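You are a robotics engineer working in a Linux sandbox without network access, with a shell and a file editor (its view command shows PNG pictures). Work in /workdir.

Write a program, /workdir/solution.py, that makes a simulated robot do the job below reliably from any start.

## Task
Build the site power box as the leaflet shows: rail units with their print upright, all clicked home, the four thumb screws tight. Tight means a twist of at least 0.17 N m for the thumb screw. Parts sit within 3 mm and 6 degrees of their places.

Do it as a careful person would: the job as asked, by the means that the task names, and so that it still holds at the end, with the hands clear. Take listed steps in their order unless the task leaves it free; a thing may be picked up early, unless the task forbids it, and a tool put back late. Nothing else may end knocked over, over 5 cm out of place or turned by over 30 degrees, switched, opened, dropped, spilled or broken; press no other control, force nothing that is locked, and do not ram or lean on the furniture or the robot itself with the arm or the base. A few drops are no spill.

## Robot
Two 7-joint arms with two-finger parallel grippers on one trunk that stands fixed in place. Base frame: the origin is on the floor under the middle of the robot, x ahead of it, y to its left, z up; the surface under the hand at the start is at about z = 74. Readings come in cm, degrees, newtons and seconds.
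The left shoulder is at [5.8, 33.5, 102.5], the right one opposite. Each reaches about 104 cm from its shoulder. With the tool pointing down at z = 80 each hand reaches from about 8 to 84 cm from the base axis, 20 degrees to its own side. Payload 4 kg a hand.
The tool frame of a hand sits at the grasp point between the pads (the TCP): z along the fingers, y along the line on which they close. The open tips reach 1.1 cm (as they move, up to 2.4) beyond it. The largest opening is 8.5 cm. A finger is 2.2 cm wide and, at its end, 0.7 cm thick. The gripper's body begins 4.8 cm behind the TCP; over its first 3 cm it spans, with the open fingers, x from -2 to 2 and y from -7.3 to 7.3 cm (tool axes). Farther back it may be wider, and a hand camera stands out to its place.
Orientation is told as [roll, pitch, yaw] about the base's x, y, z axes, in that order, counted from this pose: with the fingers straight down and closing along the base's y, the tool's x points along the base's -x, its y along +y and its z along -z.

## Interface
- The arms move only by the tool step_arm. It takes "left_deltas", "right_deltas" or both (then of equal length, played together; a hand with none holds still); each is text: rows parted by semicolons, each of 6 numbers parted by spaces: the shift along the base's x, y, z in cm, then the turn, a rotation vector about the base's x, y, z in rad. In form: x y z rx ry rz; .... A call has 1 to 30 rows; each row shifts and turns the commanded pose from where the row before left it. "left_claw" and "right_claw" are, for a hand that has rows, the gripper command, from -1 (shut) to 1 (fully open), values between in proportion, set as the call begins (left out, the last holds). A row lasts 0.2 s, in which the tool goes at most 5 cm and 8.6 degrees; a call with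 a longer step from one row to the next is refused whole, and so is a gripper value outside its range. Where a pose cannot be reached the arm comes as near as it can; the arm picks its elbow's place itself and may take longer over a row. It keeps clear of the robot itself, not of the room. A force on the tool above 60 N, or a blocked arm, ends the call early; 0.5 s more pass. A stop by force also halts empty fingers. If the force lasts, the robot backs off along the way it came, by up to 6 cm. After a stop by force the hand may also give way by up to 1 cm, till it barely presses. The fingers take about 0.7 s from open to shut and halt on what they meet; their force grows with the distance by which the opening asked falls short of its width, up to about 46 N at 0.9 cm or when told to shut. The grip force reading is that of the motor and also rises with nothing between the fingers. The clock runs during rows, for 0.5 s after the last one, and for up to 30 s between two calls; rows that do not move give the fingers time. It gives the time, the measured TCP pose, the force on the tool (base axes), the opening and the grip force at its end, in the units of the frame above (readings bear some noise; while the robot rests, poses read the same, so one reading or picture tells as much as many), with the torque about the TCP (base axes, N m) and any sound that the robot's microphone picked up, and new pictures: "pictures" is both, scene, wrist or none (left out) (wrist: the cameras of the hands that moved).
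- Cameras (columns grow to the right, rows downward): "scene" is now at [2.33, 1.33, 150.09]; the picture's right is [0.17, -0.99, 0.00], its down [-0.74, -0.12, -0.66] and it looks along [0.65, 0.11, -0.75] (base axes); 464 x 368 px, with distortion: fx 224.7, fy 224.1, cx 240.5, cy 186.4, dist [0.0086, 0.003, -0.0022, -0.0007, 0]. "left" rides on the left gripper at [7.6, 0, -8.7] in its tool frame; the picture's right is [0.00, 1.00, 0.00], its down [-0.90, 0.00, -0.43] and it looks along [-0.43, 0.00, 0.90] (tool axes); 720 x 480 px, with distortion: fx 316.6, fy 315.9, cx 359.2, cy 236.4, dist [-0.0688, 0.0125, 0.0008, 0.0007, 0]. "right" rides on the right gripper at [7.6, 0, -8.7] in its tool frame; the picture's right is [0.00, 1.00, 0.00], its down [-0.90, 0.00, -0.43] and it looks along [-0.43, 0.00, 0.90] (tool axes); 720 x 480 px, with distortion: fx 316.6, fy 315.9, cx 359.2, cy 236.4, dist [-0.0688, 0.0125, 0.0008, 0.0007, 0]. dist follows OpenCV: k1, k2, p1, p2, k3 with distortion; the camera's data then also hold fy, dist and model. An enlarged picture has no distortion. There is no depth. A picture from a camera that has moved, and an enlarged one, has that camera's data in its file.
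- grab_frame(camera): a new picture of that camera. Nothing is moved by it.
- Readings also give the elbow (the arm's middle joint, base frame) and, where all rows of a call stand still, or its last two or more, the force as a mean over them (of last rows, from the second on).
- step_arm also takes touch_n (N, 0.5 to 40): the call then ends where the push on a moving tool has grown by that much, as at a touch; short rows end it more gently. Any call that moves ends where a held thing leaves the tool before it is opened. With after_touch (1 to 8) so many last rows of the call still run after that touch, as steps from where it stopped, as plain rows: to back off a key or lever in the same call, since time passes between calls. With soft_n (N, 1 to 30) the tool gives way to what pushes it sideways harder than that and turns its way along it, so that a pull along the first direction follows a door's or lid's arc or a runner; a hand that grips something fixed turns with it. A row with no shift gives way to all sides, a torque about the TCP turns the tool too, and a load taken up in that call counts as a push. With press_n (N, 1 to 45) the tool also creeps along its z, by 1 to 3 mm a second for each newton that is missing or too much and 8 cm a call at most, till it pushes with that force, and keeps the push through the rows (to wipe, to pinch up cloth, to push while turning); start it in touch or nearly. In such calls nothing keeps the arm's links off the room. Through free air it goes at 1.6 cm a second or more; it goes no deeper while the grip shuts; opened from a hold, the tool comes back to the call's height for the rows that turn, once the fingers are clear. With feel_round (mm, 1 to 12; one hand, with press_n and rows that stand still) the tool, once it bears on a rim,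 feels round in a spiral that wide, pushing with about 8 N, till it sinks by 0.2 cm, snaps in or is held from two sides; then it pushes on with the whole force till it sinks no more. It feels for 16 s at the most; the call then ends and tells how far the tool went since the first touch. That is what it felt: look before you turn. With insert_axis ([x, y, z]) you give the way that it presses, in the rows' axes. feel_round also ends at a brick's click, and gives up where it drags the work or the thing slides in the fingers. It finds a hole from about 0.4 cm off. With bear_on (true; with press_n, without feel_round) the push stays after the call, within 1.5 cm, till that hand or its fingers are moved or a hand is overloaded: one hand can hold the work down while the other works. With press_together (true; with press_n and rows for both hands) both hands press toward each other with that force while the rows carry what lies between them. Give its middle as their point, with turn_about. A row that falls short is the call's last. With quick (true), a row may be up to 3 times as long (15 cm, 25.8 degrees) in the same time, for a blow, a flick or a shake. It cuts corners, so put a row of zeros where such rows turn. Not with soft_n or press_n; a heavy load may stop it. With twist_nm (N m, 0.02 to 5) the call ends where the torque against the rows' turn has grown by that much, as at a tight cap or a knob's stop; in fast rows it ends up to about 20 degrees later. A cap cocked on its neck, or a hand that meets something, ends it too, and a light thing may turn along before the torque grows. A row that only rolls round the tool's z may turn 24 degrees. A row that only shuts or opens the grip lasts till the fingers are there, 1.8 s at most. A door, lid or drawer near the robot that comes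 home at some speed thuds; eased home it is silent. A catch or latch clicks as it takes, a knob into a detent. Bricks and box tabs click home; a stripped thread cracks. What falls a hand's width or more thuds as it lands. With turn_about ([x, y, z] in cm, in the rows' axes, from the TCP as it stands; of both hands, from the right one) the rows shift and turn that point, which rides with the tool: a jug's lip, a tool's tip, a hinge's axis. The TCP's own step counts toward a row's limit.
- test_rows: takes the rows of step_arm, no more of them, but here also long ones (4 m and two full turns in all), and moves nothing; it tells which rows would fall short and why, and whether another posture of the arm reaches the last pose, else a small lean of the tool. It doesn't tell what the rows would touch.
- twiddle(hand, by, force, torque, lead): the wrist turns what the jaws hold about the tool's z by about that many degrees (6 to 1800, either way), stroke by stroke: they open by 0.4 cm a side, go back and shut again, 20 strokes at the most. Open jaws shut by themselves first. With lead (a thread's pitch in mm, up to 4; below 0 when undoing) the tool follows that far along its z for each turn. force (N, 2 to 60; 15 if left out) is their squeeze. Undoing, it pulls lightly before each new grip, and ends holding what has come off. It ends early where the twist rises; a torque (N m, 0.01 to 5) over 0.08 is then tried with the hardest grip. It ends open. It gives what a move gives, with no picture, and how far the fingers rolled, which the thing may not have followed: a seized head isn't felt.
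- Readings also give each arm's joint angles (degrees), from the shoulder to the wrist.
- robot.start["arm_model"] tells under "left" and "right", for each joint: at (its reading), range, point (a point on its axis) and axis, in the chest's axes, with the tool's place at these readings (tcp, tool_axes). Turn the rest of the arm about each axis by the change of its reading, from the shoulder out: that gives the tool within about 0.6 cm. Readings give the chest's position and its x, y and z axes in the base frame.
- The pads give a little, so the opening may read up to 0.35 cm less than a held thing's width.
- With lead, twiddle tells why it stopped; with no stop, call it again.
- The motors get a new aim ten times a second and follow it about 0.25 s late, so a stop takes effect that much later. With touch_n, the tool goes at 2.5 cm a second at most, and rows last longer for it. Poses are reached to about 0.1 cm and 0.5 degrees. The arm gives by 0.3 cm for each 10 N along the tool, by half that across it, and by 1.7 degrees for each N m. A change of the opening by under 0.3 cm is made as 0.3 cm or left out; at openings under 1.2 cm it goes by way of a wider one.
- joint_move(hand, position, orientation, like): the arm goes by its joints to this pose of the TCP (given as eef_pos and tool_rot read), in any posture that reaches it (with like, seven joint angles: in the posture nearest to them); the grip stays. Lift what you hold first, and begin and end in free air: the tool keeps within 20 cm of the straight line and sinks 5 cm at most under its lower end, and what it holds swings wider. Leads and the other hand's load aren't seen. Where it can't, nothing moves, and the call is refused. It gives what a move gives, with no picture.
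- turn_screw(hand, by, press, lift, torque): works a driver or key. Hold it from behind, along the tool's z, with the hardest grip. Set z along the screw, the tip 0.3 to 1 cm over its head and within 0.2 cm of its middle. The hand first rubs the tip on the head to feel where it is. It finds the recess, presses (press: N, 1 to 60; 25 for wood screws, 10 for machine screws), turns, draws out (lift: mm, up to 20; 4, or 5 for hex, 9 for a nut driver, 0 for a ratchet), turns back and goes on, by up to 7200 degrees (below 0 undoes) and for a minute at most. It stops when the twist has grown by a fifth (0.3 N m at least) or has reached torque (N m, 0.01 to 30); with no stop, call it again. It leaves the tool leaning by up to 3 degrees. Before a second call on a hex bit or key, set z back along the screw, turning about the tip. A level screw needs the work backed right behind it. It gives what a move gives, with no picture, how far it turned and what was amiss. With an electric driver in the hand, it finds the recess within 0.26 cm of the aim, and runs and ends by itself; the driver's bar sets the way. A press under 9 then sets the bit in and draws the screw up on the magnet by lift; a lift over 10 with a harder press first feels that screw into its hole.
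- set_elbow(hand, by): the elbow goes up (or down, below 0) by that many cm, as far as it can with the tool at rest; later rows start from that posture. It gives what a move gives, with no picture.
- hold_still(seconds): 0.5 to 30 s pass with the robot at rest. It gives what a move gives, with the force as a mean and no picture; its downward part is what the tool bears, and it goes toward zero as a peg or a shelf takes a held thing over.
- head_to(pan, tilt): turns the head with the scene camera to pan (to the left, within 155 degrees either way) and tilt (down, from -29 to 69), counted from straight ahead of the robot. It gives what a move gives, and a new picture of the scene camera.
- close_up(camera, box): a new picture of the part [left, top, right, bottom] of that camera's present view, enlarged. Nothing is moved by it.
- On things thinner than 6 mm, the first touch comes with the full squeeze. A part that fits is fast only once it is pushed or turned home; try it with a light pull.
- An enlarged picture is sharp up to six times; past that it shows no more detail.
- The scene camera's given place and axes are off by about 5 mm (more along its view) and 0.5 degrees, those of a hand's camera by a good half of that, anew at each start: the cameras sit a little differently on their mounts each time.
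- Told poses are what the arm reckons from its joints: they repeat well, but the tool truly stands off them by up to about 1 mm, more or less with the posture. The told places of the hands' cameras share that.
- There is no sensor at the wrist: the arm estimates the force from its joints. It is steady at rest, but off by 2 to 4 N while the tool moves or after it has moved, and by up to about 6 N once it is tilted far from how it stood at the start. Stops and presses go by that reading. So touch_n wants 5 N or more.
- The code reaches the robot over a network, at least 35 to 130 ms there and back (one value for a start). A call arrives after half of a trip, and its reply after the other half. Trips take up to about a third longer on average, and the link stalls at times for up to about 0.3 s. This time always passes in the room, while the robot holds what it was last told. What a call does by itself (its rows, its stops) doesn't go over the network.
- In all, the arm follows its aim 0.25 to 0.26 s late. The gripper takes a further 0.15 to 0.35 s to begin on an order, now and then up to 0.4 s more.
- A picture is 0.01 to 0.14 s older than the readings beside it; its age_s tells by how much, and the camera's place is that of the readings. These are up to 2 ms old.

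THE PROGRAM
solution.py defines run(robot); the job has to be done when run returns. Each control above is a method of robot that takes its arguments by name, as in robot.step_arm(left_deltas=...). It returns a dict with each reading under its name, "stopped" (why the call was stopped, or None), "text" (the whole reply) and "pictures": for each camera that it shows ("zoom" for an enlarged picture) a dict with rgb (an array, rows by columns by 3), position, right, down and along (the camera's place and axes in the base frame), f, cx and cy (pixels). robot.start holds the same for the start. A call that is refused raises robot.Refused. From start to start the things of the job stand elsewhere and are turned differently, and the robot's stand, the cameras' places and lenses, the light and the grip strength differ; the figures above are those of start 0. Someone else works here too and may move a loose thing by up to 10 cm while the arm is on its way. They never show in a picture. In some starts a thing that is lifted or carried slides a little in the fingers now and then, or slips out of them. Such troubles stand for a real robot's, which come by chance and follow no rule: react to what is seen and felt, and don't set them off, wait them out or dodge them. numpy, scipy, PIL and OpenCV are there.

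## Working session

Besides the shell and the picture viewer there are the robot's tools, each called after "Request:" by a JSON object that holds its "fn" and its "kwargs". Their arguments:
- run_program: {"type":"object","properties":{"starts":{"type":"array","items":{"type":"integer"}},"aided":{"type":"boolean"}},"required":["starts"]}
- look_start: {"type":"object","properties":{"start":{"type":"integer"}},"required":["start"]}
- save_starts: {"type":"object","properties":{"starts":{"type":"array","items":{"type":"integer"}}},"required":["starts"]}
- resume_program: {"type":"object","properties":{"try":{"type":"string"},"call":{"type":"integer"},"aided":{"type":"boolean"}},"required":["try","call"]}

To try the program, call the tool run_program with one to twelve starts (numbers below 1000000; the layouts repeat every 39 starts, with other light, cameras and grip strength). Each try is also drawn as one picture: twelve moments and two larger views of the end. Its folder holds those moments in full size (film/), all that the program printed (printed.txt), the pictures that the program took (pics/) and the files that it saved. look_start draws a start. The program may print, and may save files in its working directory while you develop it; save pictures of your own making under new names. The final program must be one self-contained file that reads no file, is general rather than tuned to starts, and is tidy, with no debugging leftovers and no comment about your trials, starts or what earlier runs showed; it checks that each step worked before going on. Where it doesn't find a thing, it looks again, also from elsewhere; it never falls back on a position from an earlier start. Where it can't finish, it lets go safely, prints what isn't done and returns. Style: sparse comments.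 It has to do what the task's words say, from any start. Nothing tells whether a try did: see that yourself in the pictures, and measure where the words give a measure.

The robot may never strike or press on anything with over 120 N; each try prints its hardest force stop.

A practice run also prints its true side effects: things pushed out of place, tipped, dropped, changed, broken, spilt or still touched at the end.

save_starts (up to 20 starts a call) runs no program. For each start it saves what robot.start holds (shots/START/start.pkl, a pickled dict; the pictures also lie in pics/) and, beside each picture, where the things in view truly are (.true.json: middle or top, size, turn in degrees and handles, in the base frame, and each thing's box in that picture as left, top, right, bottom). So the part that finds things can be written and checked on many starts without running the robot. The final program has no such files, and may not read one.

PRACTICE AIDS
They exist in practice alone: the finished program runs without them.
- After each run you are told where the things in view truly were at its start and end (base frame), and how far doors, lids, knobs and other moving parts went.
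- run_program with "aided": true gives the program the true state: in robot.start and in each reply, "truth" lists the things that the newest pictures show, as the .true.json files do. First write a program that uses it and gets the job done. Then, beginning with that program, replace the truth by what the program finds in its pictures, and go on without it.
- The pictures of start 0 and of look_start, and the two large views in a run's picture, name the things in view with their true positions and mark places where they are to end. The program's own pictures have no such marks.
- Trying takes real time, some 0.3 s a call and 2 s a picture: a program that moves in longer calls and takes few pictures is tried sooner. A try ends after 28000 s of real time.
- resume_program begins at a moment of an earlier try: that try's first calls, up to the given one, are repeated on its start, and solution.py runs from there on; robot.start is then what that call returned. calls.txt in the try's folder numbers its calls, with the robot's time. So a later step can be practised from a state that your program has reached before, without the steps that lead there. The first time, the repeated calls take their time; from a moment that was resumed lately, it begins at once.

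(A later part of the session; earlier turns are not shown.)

```bash
cd /workdir && cat src/40_arm.py
```

```text
# ---------------------------------------------------------------- arms

class Kinematics:
    UPPER, FORE = 42.08, 31.43
    SWIVELS = np.arange(-45.0, 61.0, 15.0)

    def __init__(self, start, hand):
        model = start["arm_model"][hand]
        points = np.array(model["point"]) + start["chest position"]
        self.side = 1 if hand == "left" else -1
        self.signs = np.array([-self.side, 1, self.side, 1, self.side, 1, self.side])
        self.shoulder = np.r_[points[0, :2], points[1, 2]]
        self.hand = np.linalg.norm(np.subtract(model["tcp"], model["point"][5]))
        self.limits = np.array(model["range"])
        self.flange = np.eye(3)
        self.flange = self.chain(model["at"])[0][:3, :3].T @ np.array(model["tool_axes"]).T

    def chain(self, joints):
        """Tool pose, and each joint's axis and place."""
        frame, place, axes, places = np.eye(3), self.shoulder, [], []
        for k, length in enumerate((0, 0, self.UPPER, 0, self.FORE, 0, self.hand)):
            axes.append(self.signs[k] * frame[:, 1 if k % 2 else 2])
            places.append(place)
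            frame = frame @ turn("y" if k % 2 else "z", self.signs[k] * joints[k])
            place = place + length * frame[:, 2]
        return pose(place, frame @ self.flange), np.array(axes), np.array(places)

    def margin(self, joints):
        return np.minimum(joints - self.limits[:, 0], self.limits[:, 1] - joints)

    def solve(self, tools):
        """The best elbow-up posture for each tool pose, and its strain (inf when out of reach)."""
        wrist = backed(tools, self.hand)[..., None, :3, 3]
        length = np.linalg.norm(wrist - self.shoulder, axis=-1, keepdims=True)
        out = (wrist - self.shoulder) / length
        along = (self.UPPER ** 2 - self.FORE ** 2 + length ** 2) / (2 * length)
        aside, swivel = unit(np.cross(Z, out)), np.radians(self.SWIVELS)[:, None]
        bend = np.cos(swivel) * np.cross(out, aside) + self.side * np.sin(swivel) * aside
        elbow = along * out + np.sqrt(np.maximum(self.UPPER ** 2 - along ** 2, 0)) * bend

        def polar(v):
            return np.degrees(np.arctan2(v[..., 1], v[..., 0])), np.degrees(np.arccos(np.clip(unit(v)[..., 2], -1, 1)))

        j1, j2 = polar(elbow)
        behind = np.sum(elbow[..., :2] * out[..., :2], -1) < 0
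        j1, j2 = np.where(behind, j1 - 180 * np.sign(j1), j1), np.where(behind, -j2, j2)
        frame = turn("z", j1) @ turn("y", j2)
        j3, j4 = polar(np.einsum("...ji,...j->...i", frame, length * out - elbow))
        rest = np.swapaxes(frame @ turn("z", j3) @ turn("y", j4), -1, -2) @ tools[..., None, :3, :3] @ self.flange.T
        j5, j6 = polar(rest[..., 2])
        j7 = np.degrees(np.arctan2(rest[..., 2, 1], -rest[..., 2, 0]))
        joints = np.stack([j1, j2, j3, j4, j5, j6, j7], -1) * self.signs
        margin = self.margin(joints)[..., [0, 1, 2, 4, 5, 6]].min(-1)
        slack, outward = self.UPPER + self.FORE - length[..., 0], wrist[..., 1] * self.side
        strain = (((self.SWIVELS - 7) / 35) ** 2 + (np.maximum(30 - margin, 0) / 12) ** 2 + (np.maximum(30 - j6, 0) / 12) ** 2
                  + (np.maximum(np.abs(j5) - j6 - 20, 0) / 40) ** 2
                  + (np.maximum(5 - slack, 0) / 2) ** 2 + (np.maximum(j4 - 115, 0) / 12) ** 2 + (np.minimum(outward + 8, 0) / 12) ** 2)
        in_the_way = (wrist[..., 0] < 24) & (outward < 45) | (wrist[..., 0] < 12) | (outward < -27)
        strain[(margin < 6) | (slack < 0.8) | (j4 > 136) | (j6 < 10) | in_the_way] = np.inf
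        best = strain.argmin(-1)[..., None]
        return np.take_along_axis(joints, best[..., None], -2)[..., 0, :], np.take_along_axis(strain, best, -1)[..., 0]

    def strain(self, tools):
        return self.solve(tools)[1]

    def follow(self, joints, path):
        """The posture after following a path with the least joint motion, or None if a joint runs out."""
        joints = np.array(joints, float)
        for goal in path:
            for _ in range(3):
                tool, axes, places = self.chain(joints)
                jacobian = np.r_[np.cross(axes, tool[:3, 3] - places).T / 100, axes.T]
                error = np.r_[(goal[:3, 3] - tool[:3, 3]) / 100, rotvec(goal[:3, :3] @ tool[:3, :3].T)]
                joints += np.degrees(jacobian.T @ np.linalg.solve(jacobian @ jacobian.T + 1e-5 * np.eye(6), error))
            if self.margin(joints).min() < 2 or np.linalg.norm(error) > 0.005:
                return None
        return joints


def glide(a, b, step=4.8, extra_turns=0, pivot=0.0):
    """Poses from a to b. The point pivot cm behind the tool goes straight; the roll may go the long way round."""
    a, b = backed(a, pivot), backed(b, pivot)
    swing = rotvec(aligning(a[:3, 2], b[:3, 2]))
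    roll = heading((spin(swing) @ a[:3, :3]).T @ b[:3, :3]) + 360 * extra_turns
    n = int(np.ceil(max(distance(a, b), np.hypot(np.degrees(np.linalg.norm(swing)), roll) * 4.8 / 8.3, 1e-3) / step))
    t = np.arange(1, n + 1)[:, None] / n
    return list(backed(pose(a[:3, 3] + t * (b[:3, 3] - a[:3, 3]), spin(t * swing) @ a[:3, :3] @ turn("z", t[:, 0] * roll)), -pivot))


def arch(path, lacking):
    """The lowest arch over a path that gives each pose the height it lacks, in steps as long as a row allows."""
    path = np.array(path)
    heights = path[:, 2, 3] + np.maximum(lacking, 0)
    along = np.arange(len(path))
    points = np.r_[np.c_[along, heights], [[0, 0], [along[-1], 0]]]
    knots = np.sort([k for k in ConvexHull(points).vertices if k < len(path)])
    path[:, 2, 3] = np.interp(along, knots, heights[knots])
    dense = [path[0]] + [at for a, b in zip(path, path[1:]) for at in glide(a, b, 1.0)]
    kept = dense[:1]
    for at, following in zip(dense[1:], dense[2:]):
        if distance(kept[-1], following) > 4.9 or angle(kept[-1], following) > 8.4:
            kept.append(at)
    return kept + dense[-1:]


class Arm:
    def __init__(self, robot, name, readings):
        self.robot, self.name, self.readings = robot, name, readings
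        self.kinematics, self.camera = Kinematics(robot.start, name), Camera()
        self.aim, self.trail, self.opening = self.tool, self.tool, WIDEST
        self.mount = inv(self.tool) @ camera_pose(robot.start["pictures"][name])
        self.held = self.hold = self.grasp = None
        self.clicked = False

    def reading(self, key):
        return np.array(self.readings[f"{self.name}_{key}"], float)

    @property
    def tool(self):
        return pose(self.reading("eef_pos"), Rotation.from_euler("xyz", self.reading("tool_rot"), degrees=True).as_matrix() @ DOWN)

    @property
    def gap(self):
        return float(self.reading("finger_gap"))

    @property
    def emptied(self):
        return self.held is not None and self.gap < self.grasp.width - 0.5

    @property
    def bulk(self):
        """Points all over the hand and what it holds."""
        points = box_points(sum(hand_boxes(min(self.gap, self.opening), max(self.gap, self.opening)), []), 2.5)
        return np.vstack([points, apply(self.hold, bulk_points(self.held.kind))]) if self.held else points

    def call(self, control, **arguments):
        try:
            reply = getattr(self.robot, control)(**arguments)
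        except self.robot.Refused as refusal:
            raise Failed(f"{control} was refused: {refusal}") from refusal
        self.readings.update(reply)
        self.clicked |= any("heard" in line and "snap" in line for line in reply["text"].splitlines())
        return reply

    def run(self, path, opening=None, **options):
        """Plays tool poses as rows and returns the last reply."""
        if opening is not None:
            self.opening = opening
            options[f"{self.name}_claw"] = float(np.clip(2 * opening / WIDEST - 1, -1, 1))
        for first in range(0, len(path), 30):
            steps = list(itertools.pairwise([self.aim] + path[first:first + 30]))
            rows = [np.r_[b[:3, 3] - a[:3, 3], rotvec(b[:3, :3] @ a[:3, :3].T)] for a, b in steps]
            text = ";".join(" ".join(f"{v:.5f}" for v in row) for row in rows)
            reply = self.call("step_arm", **{f"{self.name}_deltas": text}, **options)
            self.trail, self.aim = self.aim, steps[-1][1]
            if reply["stopped"]:
                way = np.array([at for a, b in steps for at in [a] + glide(a, b, 0.05)])
                self.aim = way[np.argmin(distance(way, self.tool) + angle(way, self.tool) / 10)]
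                break
        return reply

    def line(self, goal, step=4.8, **options):
        return self.run(glide(self.aim, goal, step), **options)

    def grip(self, opening):
        return self.run([self.aim], opening=opening)

    def swing(self, goal):
        joints = self.kinematics.solve(goal)[0]
        euler = Rotation.from_matrix(goal[:3, :3] @ DOWN).as_euler("xyz", degrees=True)
        self.call("joint_move", hand=self.name, position=goal[:3, 3].tolist(), orientation=euler.tolist(), like=joints.round(1).tolist())
        self.aim = goal

    def picture(self, box, shadow=0.25):
        reply = self.call("close_up", camera=self.name, box=list(box))
        return Picture(reply["pictures"]["zoom"], self.camera, self.tool, self.gap, shadow)

    def lower(self, goal, force, near, step=2.0):
        """Goes toward goal until the hand is near it or is stopped twice at one place."""
        stop = None
        while self.line(goal, step, touch_n=force)["stopped"] and not self.emptied and distance(self.tool, goal) > near:
            if stop is not None and distance(stop, self.tool) < 0.3:
                break
            stop = self.tool
        return distance(self.tool, goal) <= near and not self.emptied

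    def over(self, line, relief):
        """The rows' poses for a line of poses, lifted where the relief is in the way."""
        path = arch(line, relief.lacking(np.array(line), self.bulk, 3))
        return (glide(line[0], path[0], 3.0) if distance(line[0], path[0]) > 0.1 else []) + path[1:]

    def route(self, start, joints, goal, relief, then):
        """The shortest path over the relief to a pose above goal from which the arm can go on, best without folding the wrist over."""
        paths = [self.over([start] + glide(start, goal, 1.5, extra_turns, self.kinematics.hand), relief) for extra_turns in (0, 1, -1)]
        folding = None
        for path in sorted(paths, key=len):
            reached = self.kinematics.follow(joints, path + [goal, *then])
            if reached is not None and self.comfortable(reached):
                if reached[5] > 0:
                    return path
                folding = folding or path
        return folding

    def within_reach(self, tool):
        """The pose, drawn toward the shoulder as far as need be."""
        inward = unit((self.kinematics.shoulder - tool[:3, 3]) * (1, 1, 0))
        tools = pose(np.outer([0, 1.5, 3, 4.5], inward)) @ tool
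        return tools[np.argmax(np.isfinite(self.kinematics.strain(tools)))]

    def comfortable(self, joints):
        elbow_up = self.kinematics.chain(joints)[2][3, 2] > self.kinematics.shoulder[2] + 2
        return self.kinematics.margin(joints).min() > 4 and elbow_up and abs(joints[2]) < 125 and (joints[5] > -45 or self.held is not None)

    def travel(self, goal, relief, then=(), opening=None):
        """Goes to goal, or as far above it as the relief asks."""
        self.opening = self.opening if opening is None else opening
        for remedy in (None, self.detour, self.unwind):
            if remedy:
                remedy(goal, relief, then)
            path = self.route(self.aim, self.reading("joint angles"), goal, relief, then)
            if path is not None:
                self.free(path + path[-1:], opening)
                self.aim = self.tool
                if distance(self.aim, path[-1]) < 1 and angle(self.aim, path[-1]) < 3:
                    return
        raise Failed(f"the {self.name} arm finds no way")

    def free(self, path, opening=None):
        """Plays a path on which nothing should be met or lost."""
        stopped = self.run(path, opening)["stopped"]
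        if stopped or self.emptied:
            raise Failed(f"the {self.name} arm was interrupted: {stopped}")

    def hubs(self, like, relief, height=101):
        """Easy poses that are turned much like the given one, the best first."""
        level = pose((0, 0, 0), aligning(like[:3, 2], -Z) @ like[:3, :3])
        turns = np.concatenate([yawed([0, -20, 20]) @ level, pose(rotation=like[None, :3, :3])])
        places = grid([42, 50, 58], self.kinematics.side * np.array([5, 20, 35, 50]), [height])
        hubs = (pose(places)[:, None] @ turns).reshape(-1, 4, 4)
        costs = self.kinematics.strain(hubs) + distance(hubs, like) / 20 + angle(hubs, like) / 40
        costs += relief.brink(hubs) / 4 if self.held else hubs[:, 0, 3] / 8
        return hubs[np.argsort(costs)[:np.isfinite(costs).sum()]]

    def springboards(self, goal, relief, then, height=101):
        """Hubs from which goal can be reached in their best posture, each with its path."""
        paths = ((hub, self.route(hub, self.kinematics.solve(hub)[0], goal, relief, then)) for hub in self.hubs(goal, relief, height)[:16])
        return list(itertools.islice(((hub, path) for hub, path in paths if path), 7))

    def detour(self, goal, relief, then):
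        """Goes to a low hub from which goal can be reached, if there is one."""
        for hub, onward in self.springboards(goal, relief, then, 88):
            if path := self.route(self.aim, self.reading("joint angles"), hub, relief, [*onward, goal, *then]):
                return self.free(path + path[-1:])

    def unwind(self, goal, relief, then):
        """Takes a fresh posture, high above the table, from which goal can be reached."""
        fresh = self.springboards(goal, relief, then)
        if not fresh:
            raise Failed(f"the {self.name} arm finds no way")
        inward = pose((42, self.kinematics.side * np.clip(self.aim[1, 3] * self.kinematics.side, 15, 50), 101), self.aim[:3, :3])
        joints = self.reading("joint angles")
        paths = (self.route(self.aim, joints, hub, relief, ()) for hub in [*self.hubs(self.aim, relief)[:6], inward])
        self.free(next(filter(None, paths), None) or glide(self.aim, raised(self.aim, max(0, 101 - self.aim[2, 3]))))
        for hub, _ in fresh:
            with suppress(Failed):
                return self.swing(hub)
```

```bash
cd /workdir && cat src/50_plan.py
```

```text
# ---------------------------------------------------------------- planning

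class Move(NamedTuple):
    """Take a thing with an arm and a grasp, and put it at a place: in an anchor's frame, on the table, or (None) wherever it can go."""
    cost: float
    thing: Thing
    arm: Arm = None
    grasp: Grasp = None
    place: np.ndarray = None
    anchor: Thing = None

    @property
    def goal(self):
        return self.place if self.anchor is None else self.anchor.pose @ self.place

    @property
    def tool(self):
        return self.thing.pose @ self.grasp.tool

    @property
    def viewpoint(self):
        """From where the thing is checked before it is taken; a screw shows best from above."""
        tool = self.tool
        if self.thing.kind is SCREW and (tool @ self.arm.mount)[2, 2] > -0.7:
            tool = pose(tool[:3, 3], aligning(tool[:3, 2], -Z) @ tool[:3, :3])
        return self.arm.within_reach(standoff(tool))

    @contextmanager
    def shunned_on_failure(self):
        try:
            yield
        except Failed:
            if not self.arm.emptied:
                self.thing.shunned.append((self.arm, self.grasp.family))
            raise


def upright(at):
    return at[2, 2] > 0.9


def standoff(tool):
    return raised(backed(tool, 3), 5)


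class Planner:
    """Finds the next move that brings one thing nearer to its seat; given some leeway for the fingers, it also tries awkward ways."""

    def __init__(self, scene, arms, thing, seat, *ignored, leeway=0.0):
        self.scene, self.arms, self.thing, self.kind, self.seat = scene, arms, thing, thing.kind, seat
        self.leeway, self.steepest = max(leeway, 0.1 * thing.astray), 76 if leeway else 61
        self.bold = self.leeway > 0
        self.grasps, self.relief = grasps_of(thing.kind, self.bold), scene.relief(thing, *ignored)

    def costs(self, at, wanted=True, lift=6.0, ease=45, steepest=None, slant=0.2):
        """What it costs each arm to hold the thing at a pose with each grasp."""
        tools = at @ self.grasps.tools
        chosen = np.flatnonzero(wanted & (tilt(tools) < (steepest or self.steepest)) & (np.abs(tools[:, 2, 1]) < slant))
        chosen = chosen[has_room(tools[chosen], self.grasps.widths[chosen], self.grasps.openings[chosen], self.relief, self.leeway)]
        costs, tools = np.full((len(self.arms), len(tools)), np.inf), tools[chosen]
        for k, arm in enumerate(self.arms):
            costs[k, chosen] = arm.kinematics.strain(raised(tools[:, None], [0, lift])).mean(1) + (tilt(tools) / ease) ** 2 + 8 * tools[:, 2, 1] ** 2
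        return costs

    def leading(self, costs, count):
        """Marks the cheapest few grasps of each family."""
        costs, marked = costs.min(0), np.zeros(costs.shape[1], bool)
        for family in np.unique(self.grasps.families[np.isfinite(costs)]):
            members = np.flatnonzero((self.grasps.families == family) & np.isfinite(costs))
            marked[members[np.argsort(costs[members])[:count]]] = True
        return marked

    @cached_property
    def taking(self):
        tools = standoff(self.thing.pose @ self.grasps.tools)
        way = [np.minimum(distance(arm.aim, tools) / 8, 1) + np.minimum(angle(arm.aim, tools) / 60, 1) for arm in self.arms]
        lift = self.relief.lacking(self.thing.pose, bulk_points(self.kind), 3) + 1
        costs = self.costs(self.thing.pose, lift=lift, slant=0.72 if self.thing.astray else 0.2) + self.grasps.costs + np.array(way)
        for arm, family in self.thing.shunned:
            costs[self.arms.index(arm), self.grasps.families == family] += 4
        return costs

    def seating(self, place, wanted=True, anchor=None):
        at = (anchor or self.scene.case).pose @ place
        lift = self.relief.lacking(at, bulk_points(self.kind), 2)
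        sideways = np.degrees(np.arccos(-(at @ self.grasps.tools @ self.arms[0].mount)[:, 2, 2]))
        unseen = (np.maximum(sideways - 55, 0) / 12) ** 2
        if self.kind is SCREW:
            return self.costs(at, wanted, lift) + unseen + 1.5 * (sideways < 28)
        return self.costs(at, wanted, lift, 18, 31 + 15 * self.bold) + unseen

    def cheapest(self, costs, place, anchor=None):
        arm, grasp = np.unravel_index(costs.argmin(), costs.shape)
        return Move(costs[arm, grasp], self.thing, self.arms[arm], self.grasps[grasp], place, anchor)

    def direct(self):
        wanted = self.leading(self.taking, 4) if self.kind is SCREW else np.isfinite(self.taking).any(0)
        places = self.seat @ self.kind.same
        return min((self.cheapest(self.taking + self.seating(place, wanted), place, self.scene.case) for place in places), key=lambda m: m.cost)

    def onward(self, rest):
        """For each arm and grasp: the cost of the move after the thing has been put down in a rest."""
        if upright(rest) or self.kind is SCREW:
            wanted = np.abs((rest @ self.grasps.tools)[:, 2, 1]) < 0.2
            return np.min([self.seating(place, wanted) for place in self.seat @ self.kind.same], 0) + self.grasps.costs
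        tools = self.kind.rests[0] @ self.grasps.tools
        return np.tile(np.where(tilt(tools) < self.steepest, (tilt(tools) / 45) ** 2 + self.grasps.costs, np.inf), (len(self.arms), 1))

    def free_spots(self, rest, near, spots=None, away=None):
        """Poses on the table with room around them, and what each costs, the handiest first."""
        case = self.scene.case.former if self.scene.case.pose is None else self.scene.case.pose
        if spots is None:
            places = grid(*[middle + np.arange(7 - half, half - 7, 3.5) for middle, half in zip(self.scene.table, TABLE_HALF)], [0])
            spots = (pose(places)[:, None] @ yawed(heading(case) + np.arange(0, 360, 30)) @ rest).reshape(-1, 4, 4)
        points = apply(spots, bulk_points(self.kind))
        free, roomy = [self.relief.under(points, k).max(1) < TABLE_Z + Relief.MARGINS[k] + 0.05 for k in (2, 3)]
        extra = (distance(spots, near) + distance(spots, case)) / 30 + 1.5 * ~roomy + self.relief.brink(spots) / 4
        if away is not None:
            free &= distance(spots[:, None], away).min(1) > 12 + self.kind.shape.radius
        nearest = np.flatnonzero(free)[np.argsort(extra[free])][:1500]
        return spots[nearest], extra[nearest]

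    def stow(self, arm):
        """Where an arm can set down what it holds: in a rest, or else just as it hangs from the upright hand."""
        hanging = self.kind.lowered(pose(rotation=DOWN) @ arm.hold)
        hanging = raised(hanging, max(0, TABLE_Z + 0.3 + fingertip(arm.grasp.width) - (hanging @ inv(arm.hold))[2, 3]))
        rests, moves = (self.kind.rests[self.kind is SCREW:, None] @ self.kind.alike).reshape(-1, 4, 4), []
        for rest, penalty in [(rest, 2 * (not upright(rest))) for rest in rests] + [(hanging, 15)]:
            spots, extra = self.free_spots(rest, arm.aim)
            tools = spots @ inv(arm.hold)
            costs = extra + penalty + arm.kinematics.strain(raised(tools, 3)) + (tilt(tools) / 45) ** 2 + angle(arm.aim, tools) / 60
            best = np.argsort(costs)[:100]
            best = best[(tilt(tools[best]) < 70) & has_room(tools[best], arm.grasp.width, arm.grasp.opening, self.relief, 0.1)]
            moves += [Move(costs[k], self.thing, arm, arm.grasp, spots[k]) for k in best[:1] if np.isfinite(costs[k])]
        if not moves:
            raise Failed(f"there is no room for the {self.kind.name}")
        return min(moves, key=lambda m: m.cost)

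    def via(self, rest, spots=None, away=None):
        """The best move to a free spot on the table from which the thing can go on."""
        onward = self.onward(rest)
        spots, extra = self.free_spots(rest, self.thing.pose, spots, away)
        if upright(rest):
            extra = extra + angle(spots[:, None], self.scene.case.pose @ self.kind.same).min(1) / 120
        legs, hopes = [], extra
        tips = backed(rest @ self.grasps.tools, -fingertip(self.grasps.widths))
        lowest = tips[:, 2, 3] - 1.1 * np.abs(tips[:, 2, 0]) + self.leeway
        sound = (tilt(tips) < self.steepest) & (np.abs(tips[:, 2, 1]) < 0.2) & (lowest > TABLE_Z + Relief.MARGINS[0])
        for costs in (self.taking, onward):
            costs = np.where(sound, costs, np.inf)
            legs.append((costs, self.leading(costs, 8)))
            hope = np.full(len(spots), np.inf)
            for k, arm in enumerate(self.arms):
                best = np.flatnonzero(self.leading(costs[k:k + 1], 1))
                best = best[np.argsort(costs[k, best])[:8]]
                if len(best) and len(spots):
                    there = raised(spots[:, None] @ self.grasps.tools[best], 4)
                    hope = np.minimum(hope, (arm.kinematics.strain(there) + (tilt(there) / 45) ** 2 + costs[k, best]).min(1))
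            hopes = hopes + hope
        best = Move(np.inf, self.thing)
        for k in np.argsort(hopes)[:120]:
            if hopes[k] > best.cost - 0.3 or not np.isfinite(hopes[k]):
                break
            first, second = [costs + self.costs(spots[k], wanted) for costs, wanted in legs]
            best = min(best, self.cheapest(first + second.min() + extra[k], spots[k]), key=lambda m: m.cost)
        return best

    def drag(self):
        """Slides the thing under the shut fingertips to the nearest spot at which it can be taken."""
        thing, yaws = self.thing, heading(self.scene.case.pose) + np.arange(0, 360, 30)
        corners = apply(thing.pose, self.kind.shape.corners)
        top = corners[corners[:, 2] > corners[:, 2].max() - 0.05].mean(0)
        tools = backed(pose(top, (turn("z", yaws)[:, None] @ turn("y", spaced(-30, 30, 7.5)) @ DOWN).reshape(-1, 3, 3)), fingertip(0))
        tools = (raised(tools, 1.1 * np.abs(tools[:, 2, 0]))[:, None] @ pose(np.outer([0, -0.7, 0.7], X))).reshape(-1, 4, 4)
        skin = self.kind.shape.surface(250)[0]
        skin = skin[self.relief.under(apply(thing.pose, skin), 0) < apply(thing.pose, skin)[:, 2] + 0.2]
        for length in (3, 6, 10, 15):
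            moves = []
            for direction in turn("z", yaws) @ X:
                way = pose(np.outer(spaced(0, length, 1.0), direction))
                on_table = np.all(np.abs((top + length * direction)[:2] - self.scene.table) < TABLE_HALF - 6)
                if on_table and self.relief.lacking(way[1:] @ thing.pose, skin, 0).max() < 0.3:
                    paths, there = way[:, None] @ tools, way[-1] @ thing.pose
                    clear = has_room(paths.reshape(-1, 4, 4), 0.0, 0.0, self.relief).reshape(len(way), -1).all(0)
                    efforts = np.where(clear, [arm.kinematics.strain(paths).max(0) + tilt(tools) / 10 for arm in self.arms], np.inf)
                    arm, k = np.unravel_index(efforts.argmin(), efforts.shape)
                    if np.isfinite(efforts[arm, k]):
                        touch = Grasp(inv(thing.pose) @ tools[k], 0.0, 0.0, 0.0, -1)
                        moves.append(Move(efforts[arm, k] + self.costs(there).min(), thing, self.arms[arm], touch, there))
            if moves and np.isfinite((best := min(moves, key=lambda m: m.cost)).cost):
                return best
        return Move(np.inf, thing)

    def move(self, earlier=None):
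        """Straight to the seat if that can be done well, else by way of the table."""
        thing, kind = self.thing, self.kind
        direct = self.direct() if thing.pose[2, 2] > 0.2 or kind is SCREW else Move(np.inf, thing)
        if direct.cost < 12 + 4 * thing.handled and (thing.oriented or not thing.astray):
            return direct
        if earlier is not None and earlier.anchor is None and earlier.place is not None and earlier.grasp.width:
            again = self.via(kind.settled(earlier.place), earlier.place[None])
            if again.cost < earlier.cost + 2:
                return again
        moves = [direct._replace(cost=direct.cost + 10 * (not thing.oriented))] + ([] if kind is SCREW else [self.via(kind.rests[0])])
        if min(m.cost for m in moves) > 28 and thing.astray:
            moves.append(self.cheapest(self.taking + 25, None))
        elif min(m.cost for m in moves) > 28 and not upright(thing.pose):
            moves.append(self.via(kind.lowered(thing.pose)))
        return min(moves, key=lambda m: m.cost)


def clearing_move(scene, arms, thing, seat, leeway):
    """A move that takes away a neighbour which is in the way of a thing or of its seat, or None."""
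    def possible(without):
        return np.isfinite(Planner(scene, arms, thing, seat, *without, leeway=leeway).move().cost)

    ends = np.array([thing.pose, scene.case.pose @ seat])
    loose = [t for t in scene.known if t is not thing and t.kind.holds]
    near = sorted(loose, key=lambda t: distance(ends, t.pose).min() - t.kind.shape.radius)[:5]
    if possible(near):
        for neighbour in [n for n in near if not possible([t for t in near if t is not n])] or near:
            kind = neighbour.kind
            planner = Planner(scene, arms, neighbour, pose(dict(STEPS)[kind]), leeway=leeway)
            for rest in [kind.rests[0]] * (kind is not SCREW) + [kind.lowered(neighbour.pose)]:
                move = planner.via(rest, away=ends)
                if np.isfinite(move.cost):
                    return move


def next_move(scene, arms, things, seat, earlier=None):
    """The best next move for one of several like things; failing that, one that clears a neighbour away or drags a thing free."""
    def choices():
        for leeway in (0.0, 0.1):
            yield [Planner(scene, arms, thing, seat, leeway=leeway).move(earlier) for thing in things]
            yield from ([clearing_move(scene, arms, thing, seat, leeway)] for thing in things)
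        yield [Planner(scene, arms, thing, seat).drag() for thing in things if thing.handled < 4]
        yield [Planner(scene, arms, thing, seat, leeway=0.3).move(earlier) for thing in things]
        yield [Planner(scene, arms, thing, seat).drag() for thing in things]

    for moves in choices():
        if moves := [move for move in moves if move and np.isfinite(move.cost)]:
            return min(moves, key=lambda m: m.cost)
    raise Failed(f"no way to take the {things[0].kind.name}")


def best_stroke(scene, arms, screw, seat):
    """An arm and its clockwise stroke about a standing screw, as tool poses in the case's frame; the hand leans if it must."""
    relief, choices = Relief(scene.table, scene.parts(screw)), []
    for arm, lean, height in itertools.product(arms, (0, 15, -15, 30, -30, 45, -45), (2.8, 3.1, 3.4)):
        turns = turn("z", np.arange(0, -540, -7.5)) @ turn("y", lean) @ DOWN
        local = backed(pose(apply(seat, (height + SCREW_TRAVEL) * Z), turns), fingertip(SCREW_HEAD) - 0.8)
        tools = scene.case.pose @ local
        strain = np.maximum(arm.kinematics.strain(tools), arm.kinematics.strain(raised(tools, 4)))
        for level, points in enumerate(hand_points(SCREW_HEAD + 0.8, SCREW_HEAD + 1)):
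            strain[relief.lacking(tools, points, level) > 0] = np.inf
        for count in (7, 10, 13, 19, 25):
            costs = np.lib.stride_tricks.sliding_window_view(strain, count).max(1) + 70 / count + abs(lean) / 12 + 3 * height
            choices.append((costs.min() + (arm is not arms[0]), arm, local[costs.argmin():][:count:1 if lean else 3]))
    cost, arm, stroke = min(choices, key=lambda choice: choice[0])
    if not np.isfinite(cost):
        raise Failed("a thumb screw is out of reach")
    return arm, stroke
```

```bash
cd /workdir && cat src/60_job.py
```

```text
# ---------------------------------------------------------------- the job

AHEAD, AT_HAND = (150, 10, 570, 290), (70, 10, 650, 397)
WIDE_VIEWS = [(-19, 16), (-19, 45), (7, 45), (7, 16)]
CLOSE_VIEWS = [(-22, 11), (-22, 32), (-22, 53), (0, 53), (0, 32), (0, 11), (20, 11), (20, 32), (20, 53)]
ROUND_VIEWS = [(40, range(90, 271, 30), (0, 25, 45)), (33, (100, 115, 130), (45,)), (33, (230, 245, 260), (45,))]
CLICKING = RAIL_UNITS + OUTLETS + [WINDOW]
TIGHT = 0.22


class Job:
    def __init__(self, robot):
        readings = dict(robot.start)
        self.arms = [Arm(robot, name, readings) for name in HANDS]
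        self.scene = Scene(table_middle(robot.start["pictures"]["scene"]))
        self.active = self.arms[0]

    def park(self, arm):
        arm.travel(pose((36, 48 * arm.kinematics.side, 105), turn("z", 180) @ DOWN), self.scene.relief(), opening=WIDEST)

    def use(self, arm):
        if self.active is not arm:
            self.park(self.active)
        self.active = arm

    # ------------------------------------------------------------ looking

    def overlook(self, point, far, arms=None, yaws=range(90, 271, 30), leans=(0, 25, 45)):
        """A picture of a point from far cm away, or None if there is no way there."""
        choices = []
        for arm in arms or self.arms:
            turns = pose(rotation=(turn("z", yaws)[:, None] @ turn("y", leans) @ DOWN).reshape(-1, 3, 3))
            cameras = turns @ arm.mount
            tools = pose(point - far * cameras[:, :3, :3] @ unit(np.array([0, -0.27, 1])) - cameras[:, :3, 3]) @ turns
            costs = arm.kinematics.strain(tools) + angle(arm.aim, tools) / 90 + 3 * (arm is not self.active)
            choices.append((costs.min(), arm, tools[costs.argmin()]))
        cost, arm, tool = min(choices, key=lambda choice: choice[0])
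        if np.isfinite(cost):
            with suppress(Failed):
                self.use(arm)
                arm.travel(tool, self.scene.relief(), opening=WIDEST)
                return arm.picture(AHEAD)

    def sweep(self, arm, views, far):
        """Pictures of the arm's half of the table, one by one."""
        for x, y in views:
            place = np.r_[self.scene.table + (x, y * arm.kinematics.side), TABLE_Z]
            picture = self.overlook(place, far, [arm], [180], [25]) or self.overlook(place, far - 3, [arm])
            if picture:
                yield picture

    def survey(self):
        scene, pictures = self.scene, []
        for arm in self.arms:
            arm.line(raised(arm.aim, max(0, 105 - arm.aim[2, 3])), opening=WIDEST)
        for arm in self.arms[::-1]:
            own = list(self.sweep(arm, WIDE_VIEWS, 48))
            own += filter(None, [self.overlook(np.r_[scene.table - (9, 0), TABLE_Z], 36, [arm], [yaw]) for yaw in (115, 245)])
            arm.camera.balance(own)
            pictures += own
        scene.align(pictures)
        scene.search(pictures, LARGE, single=True)
        calibrate(pictures, scene.known, [])
        scene.find_leaflet(pictures)
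        scene.search(pictures)
        calibrate(pictures, [t for t in scene.known if t.kind not in (LEAFLET, WINDOW, SCREW, BUSBAR)], [])
        if scene.lost:
            self.recover([place for picture in pictures for place in scene.strangers(picture)])

    def rescan(self, place, wanted=()):
        """Looks at a place from above and, while one of the wanted things is missing, from two sides."""
        scene, pictures, focus, missing = self.scene, [], place, wanted
        for far, yaws, leans in ROUND_VIEWS:
            if missing and len(pictures) == 1:
                focus = scene.trace(missing[0], pictures, place)
            if (missing or not pictures) and (picture := self.overlook(np.r_[focus[:2], TABLE_Z + 2], far, None, yaws, leans)):
                pictures.append(picture)
                scene.recheck(pictures)
                scene.search(pictures, levels=[SURE])
                missing = [thing for thing in wanted if thing.pose is None and thing.kind.holds]
        if pictures:
            for thing in missing:
                scene.hunt(thing, pictures, focus)
            scene.confirm(pictures[0], place)
            scene.search(pictures, levels=[CONVINCING] * 2)

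    def recover(self, suspects=()):
        """Looks for lost things: where they were and at unexplained places, then all over the table and in the case."""
        scene, tried = self.scene, []
        for _ in range(3):
            for thing in scene.lost:
                if thing.pose is None and thing.last is not None:
                    place, thing.last = thing.last, None
                    self.rescan(place, [thing])
        for place in suspects:
            if scene.lost and all(np.linalg.norm(place - other) > 8 for other in tried):
                tried.append(place)
                self.rescan(place)
        for arm in sorted(self.arms, key=lambda arm: arm is not self.active):
            views = self.sweep(arm, CLOSE_VIEWS, 36)
            while scene.lost and (picture := next(views, None)):
                scene.recheck([picture])
                scene.search([picture])
                tried += scene.strangers(picture)
        for place in [t.centre for t in scene.known if t is scene.case] + tried[:6]:
            if scene.lost:
                self.rescan(place, scene.lost)
        for thing in scene.lost:
            thing.last = None

    def find(self, kind):
        """The loose things of a kind; those astray come before the others."""
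        scene = self.scene
        if any(t.last is not None for t in scene.lost) or not {kind, CASE} <= {t.kind for t in scene.known}:
            self.recover()
        for wanted in (CASE, kind):
            if not any(t.kind is wanted for t in scene.known):
                raise Failed(f"the {wanted.name} is not to be seen")
        things = [t for t in scene.known if t.kind is kind]
        return [t for t in things if t.astray] or things

    def look(self, arm, focus, slides=SLIDES[:1]):
        """Checks the surroundings of a point from where the hand is; returns the places near it that are unexplained."""
        scene, picture = self.scene, arm.picture(AT_HAND, shadow=1.0)
        carried = self.check_hold(arm, picture, slides) if arm.held else []
        scene.confirm(picture, focus, carried)
        return [place for place in scene.strangers(picture, carried) if np.linalg.norm((place - focus)[:2]) < 10]

    def check_hold(self, arm, picture, slides):
        """Measures how the thing lies in the fingers."""
        thing, others, pads = arm.held, self.scene.parts(), backed(arm.tool, 1 - fingertip(arm.gap))
        if arm.emptied:
            raise Failed(f"the {thing.kind.name} slipped")
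        thing.pose = arm.tool @ arm.hold
        thing.merit = refit(thing, [picture], others, IN_HAND, SLID, pads, slides)
        if thing.merit < BELIED * thing.kind.plainness:
            thing.merit = refit(thing, [picture], others, IN_HAND, SLID, pads, SLIDES)
        thing.oriented = thing.oriented or orient(thing, [picture], others)
        arm.hold = inv(arm.tool) @ thing.pose
        return thing.parts

    def approach(self, kind, seat):
        """Plans a move and checks it from close by until it holds."""
        scene, move, seen, examined = self.scene, None, None, False
        for attempt in range(7):
            things = self.find(kind)
            move = next_move(scene, self.arms, [move.thing] if move and move.thing in things else things, seat, move)
            arm, thing = move.arm, move.thing
            view = arm.within_reach(standoff(move.tool))
            if seen is thing and arm is self.active and (attempt > 3 or distance(arm.aim, view) < 8 and angle(arm.aim, view) < 35):
                return move
            with move.shunned_on_failure():
                self.use(arm)
                arm.travel(view, self.scene.relief(), [move.tool], WIDEST)
            odd = self.look(arm, thing.centre)
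            seen = thing if all(t.last is None for t in scene.lost) else None
            if seen and not examined and (odd or move.anchor is not None and not thing.oriented):
                self.rescan(odd[0] if odd else thing.centre)
                seen, examined = None, True
        raise Failed(f"the {kind.name} could not be made out")

    # ------------------------------------------------------------ handling

    def take(self, move):
        arm, thing, grasp, tool = move.arm, move.thing, move.grasp, move.tool
        along_pads = unit(Z - tool[2, 1] * tool[:3, 1])
        way = [pose(2.5 * along_pads) @ tool] * bool(along_pads[2] < 0.98) + [tool]
        arm.travel(way[0], self.scene.relief(), way, grasp.opening)
        if not all(arm.lower(at, 12, 0.3) for at in way):
            raise Failed(f"the fingers met something at the {thing.kind.name}")
        arm.grip(0.0)
        if thing.kind is SCREW and SCREW_HEAD < arm.gap < grasp.width:
            grasp = grasp._replace(width=round(arm.gap, 1))
        if not -0.45 < arm.gap - grasp.width < 0.25:
            arm.grip(grasp.opening)
            arm.line(raised(way[0], 2))
            self.scene.lose(thing, gone=True)
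            raise Failed(f"the fingers did not close on the {thing.kind.name}")
        arm.held, arm.hold, arm.grasp, arm.clicked = thing, inv(grasp.tool), grasp, False
        self.scene.things.remove(thing)

    def drag(self, move):
        arm, thing, tool = move.arm, move.thing, move.tool
        shift = move.goal @ inv(thing.pose)
        arm.travel(tool, self.scene.relief(), [shift @ tool], 0.0)
        arm.lower(raised(tool, -0.6), 7, 0)
        if abs(arm.tool[2, 3] - tool[2, 3]) < 0.4:
            pressing = raised(arm.aim, -0.25)
            arm.run([pressing] + glide(pressing, shift @ pressing, 0.6))
            thing.pose = move.goal
        arm.line(raised(arm.aim, 2.5), 0.6)
        thing.handled += 1
        self.scene.lose(thing)

    def release(self, arm):
        thing = arm.held
        thing.pose = arm.tool @ arm.hold
        arm.grip(arm.grasp.opening)
        arm.held = None
        arm.line(raised(arm.aim, 2.5), 1.25)
        return thing

    def leave(self, thing, astray=False):
        """Enters a thing that the hand has let go of among those that lie about."""
        self.scene.things.append(thing)
        thing.astray, thing.trust, thing.handled, thing.shunned = astray, 1, thing.handled + 1, []
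        if astray or thing.kind.at_rest(thing.pose):
            thing.put(thing.pose)
        else:
            self.scene.lose(thing, gone=True)

    def hover(self, move, slides=SLIDES[:1]):
        """Lifts the held thing, brings it straight over its place and returns the tool's pose at that place."""
        arm, scene = move.arm, self.scene
        arm.free(glide(arm.aim, raised(arm.aim, 1.5), 0.75))
        for _ in range(3):
            arm.travel(move.goal @ inv(arm.hold), scene.relief())
            self.look(arm, move.goal[:3, 3], slides)
            if move.anchor is not None and move.anchor.pose is None:
                raise Failed("the case has moved")
            tool = move.goal @ inv(arm.hold)
            above = raised(tool, arm.aim[2, 3] - tool[2, 3])
            if distance(above, arm.aim) < 1 and angle(above, arm.aim) < 6:
                break
        planned = move.goal @ arm.grasp.tool
        slid = distance(tool, planned) > 0.5 or angle(tool, planned) > 5
        if slid and not has_room(tool[None], arm.grasp.width, arm.grasp.opening, scene.relief(), 0.4)[0]:
            raise Failed(f"the {move.thing.kind.name} has slid in the fingers")
        arm.free(glide(arm.aim, above))
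        return tool

    def set_down(self, move):
        arm = move.arm
        tool = self.hover(move)
        if not arm.lower(raised(tool, -0.15), 10, 0.8):
            if not arm.emptied:
                self.scene.block(move.goal)
            raise Failed(f"the {move.thing.kind.name} could not be set down")
        self.leave(self.release(arm))

    def feel_in(self, arm, tool, radius):
        """Lowers the held thing at its place, then at spots around that, until it sinks in."""
        kind = arm.held.kind
        allowed, step = 0.7 if kind in RAIL_UNITS + OUTLETS else 0.32, 0.2 if kind is SCREW else 2.0
        if kind is SCREW:
            arm.lower(raised(tool, 1.3), 10, 0.3)
        for aside in [0 * X, *(turn("z", np.arange(0, 360, 60)) @ X * radius)]:
            spot = pose(aside) @ tool
            if aside.any():
                arm.free([raised(arm.aim, 0.6), raised(spot, arm.aim[2, 3] + 0.6 - spot[2, 3])])
            depth = 0.7 if kind is SCREW else 1.5
            sunk = arm.lower(raised(spot, -depth), 10, depth + allowed, step)
            log("  proud %.2f" % (arm.tool[2, 3] - tool[2, 3]))
            if arm.emptied:
                raise Failed(f"the {kind.name} slipped")
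            if sunk:
                return arm.tool[2, 3] - tool[2, 3] > -0.6 * depth
        return False

    def press_home(self, arm):
        """Presses the held part down; one that should click and does not is pressed harder and tried with a light pull."""
        kind = arm.held.kind
        if kind not in (SCREW, COVER):
            arm.line(raised(arm.aim, -5), 1.0, touch_n=40)
        if kind not in CLICKING or arm.clicked:
            return True
        rest = arm.aim
        arm.run(glide(rest, raised(rest, -1.5), 0.3) + [raised(rest, -1.5), rest])
        if arm.clicked or arm.line(raised(rest, 1), 0.25, touch_n=7)["stopped"]:
            arm.line(rest)
            return True
        return False

    def seat(self, move):
        arm, thing, kind = move.arm, move.thing, move.thing.kind
        twins = move.goal @ kind.same
        home = kind in CLICKING and np.any((distance(twins, thing.pose) < 0.5) & (angle(twins, thing.pose) < 5)) and self.press_home(arm)
        for radius, slides in ((0.15, SLIDES[:1]), (0.3, SLIDES), (0.2, SLIDES)):
            home = home or self.feel_in(arm, self.hover(move, slides), radius) and self.press_home(arm)
        if not home:
            raise Failed(f"the {kind.name} does not go into its place")
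        self.release(arm)

    def run_down(self, arm, stroke):
        """Turns a screw with the full grip: first past the length of its thread, then until a slow twist meets the torque."""
        step = angle(stroke[0], stroke[1])
        for turned in np.arange(0, 2 * SCREW_TURN, step * (len(stroke) - 1)):
            arm.grip(0.0)
            if abs(arm.gap - SCREW_HEAD) > 0.4:
                raise Failed("the fingers did not close on the thumb screw")
            slow = round(22 / step) if turned > SCREW_TURN + 90 else 0
            if slow and "torque" in (arm.line(stroke[slow], 1.7, twist_nm=TIGHT)["stopped"] or ""):
                return
            arm.free(stroke[slow + 1:])
            arm.grip(SCREW_HEAD + 1)
            arm.free(stroke[-2::-1])
        raise Failed("a thumb screw does not tighten")

    def tighten(self, screw, seat):
        scene = self.scene
        arm, stroke = best_stroke(scene, sorted(self.arms, key=lambda arm: arm is not self.active), screw, seat)
        log("NOTE stroke", arm.name, len(stroke), tilt(stroke[0]).round())
        self.use(arm)
        arm.travel(arm.within_reach(standoff(scene.case.pose @ stroke[0])), scene.relief(), scene.case.pose @ stroke, WIDEST)
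        self.look(arm, screw.centre)
        if not self.standing([screw], seat):
            raise Failed("a thumb screw does not stand in its hole")
        stroke = list(scene.case.pose @ stroke)
        arm.travel(stroke[0], scene.relief(), stroke, SCREW_HEAD + 1)
        try:
            if not arm.lower(stroke[0], 12, 0.3):
                raise Failed("the fingers met something at the thumb screw")
            self.run_down(arm, stroke)
        finally:
            arm.grip(SCREW_HEAD + 1)
            arm.line(raised(arm.aim, 3))
        scene.things.remove(screw)

    def standing(self, screws, seat):
        """The screw that stands in a seat, if any."""
        case = self.scene.case.pose
        return next((s for s in screws if case is not None and s.pose is not None and upright(s.pose) and distance(s.pose, case @ seat) < 0.9), None)

    def let_go(self):
        """Frees the hand: sets down what it holds, or notes where that fell."""
        arm, scene = self.active, self.scene
        for attempt in range(4):
            if arm.emptied:
                thing, arm.held = arm.held, None
                thing.pose = pose(np.clip(arm.trail[:3, 3] - arm.tool[:3, 3], -4, 4)) @ arm.tool @ arm.hold
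                scene.things.append(thing)
                scene.lose(thing, gone=True)
                thing.shunned = []
                arm.line(arm.within_reach(raised(arm.aim, 7)))
            with suppress(Failed):
                if arm.held and attempt < 3:
                    self.set_down(Planner(scene, self.arms, arm.held, None).stow(arm))
                elif arm.held:
                    arm.lower(raised(arm.aim, TABLE_Z - arm.aim[2, 3]), 10, 0)
                    self.leave(self.release(arm))

    def advance(self, kind, seat):
        """One move toward fitting a part; tells whether it is fitted."""
        things = self.find(kind)
        if kind is SCREW and (screw := self.standing(things, seat)):
            self.tighten(screw, seat)
            return True
        move = self.approach(kind, raised(seat, SCREW_TRAVEL * (kind is SCREW)))
        if not move.grasp.width:
            self.drag(move)
            return False
        with move.shunned_on_failure():
            self.take(move)
        if move.place is None:
            self.let_go()
        elif move.anchor is None:
            self.set_down(move)
        else:
            self.seat(move)
            if kind is not SCREW:
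                return True
            move.thing.pose = move.goal
            self.leave(move.thing, astray=True)
        return False

    def fit_part(self, kind, seat):
        """Works on a part until it is fitted; after every second mishap it takes a fresh look at the part and the case."""
        scene, troubles = self.scene, []
        for _ in range(18):
            try:
                if self.advance(kind, seat):
                    return scene.case.seated.append((kind, seat))
            except Failed as failure:
                log("FAILED", failure)
                troubles.append(str(failure))
                self.let_go()
                if troubles.count(troubles[-1]) > 4:
                    break
                if len(troubles) % 2 == 0 and not scene.lost:
                    for place in [t.centre for t in scene.known if t.kind in (kind, CASE)]:
                        self.rescan(place)
        raise Failed(troubles[-1] if troubles else f"the {kind.name} could not be brought to its place")

    def undone(self):
        return [f"{kind.name} not {'tight' if kind is SCREW else 'fitted'}" for kind, _ in STEPS[len(self.scene.case.seated):]]


def run(robot):
    job = Job(robot)
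    try:
        job.survey()
        for kind, place in STEPS:
            job.fit_part(kind, pose(place))
    except Failed as failure:
        print(f"Stopped, as {failure}.")
    for arm in job.arms:
        with suppress(Failed):
            job.park(arm)
    print("Not done: " + ", ".join(job.undone()) if job.undone() else "The power box is built.")
```

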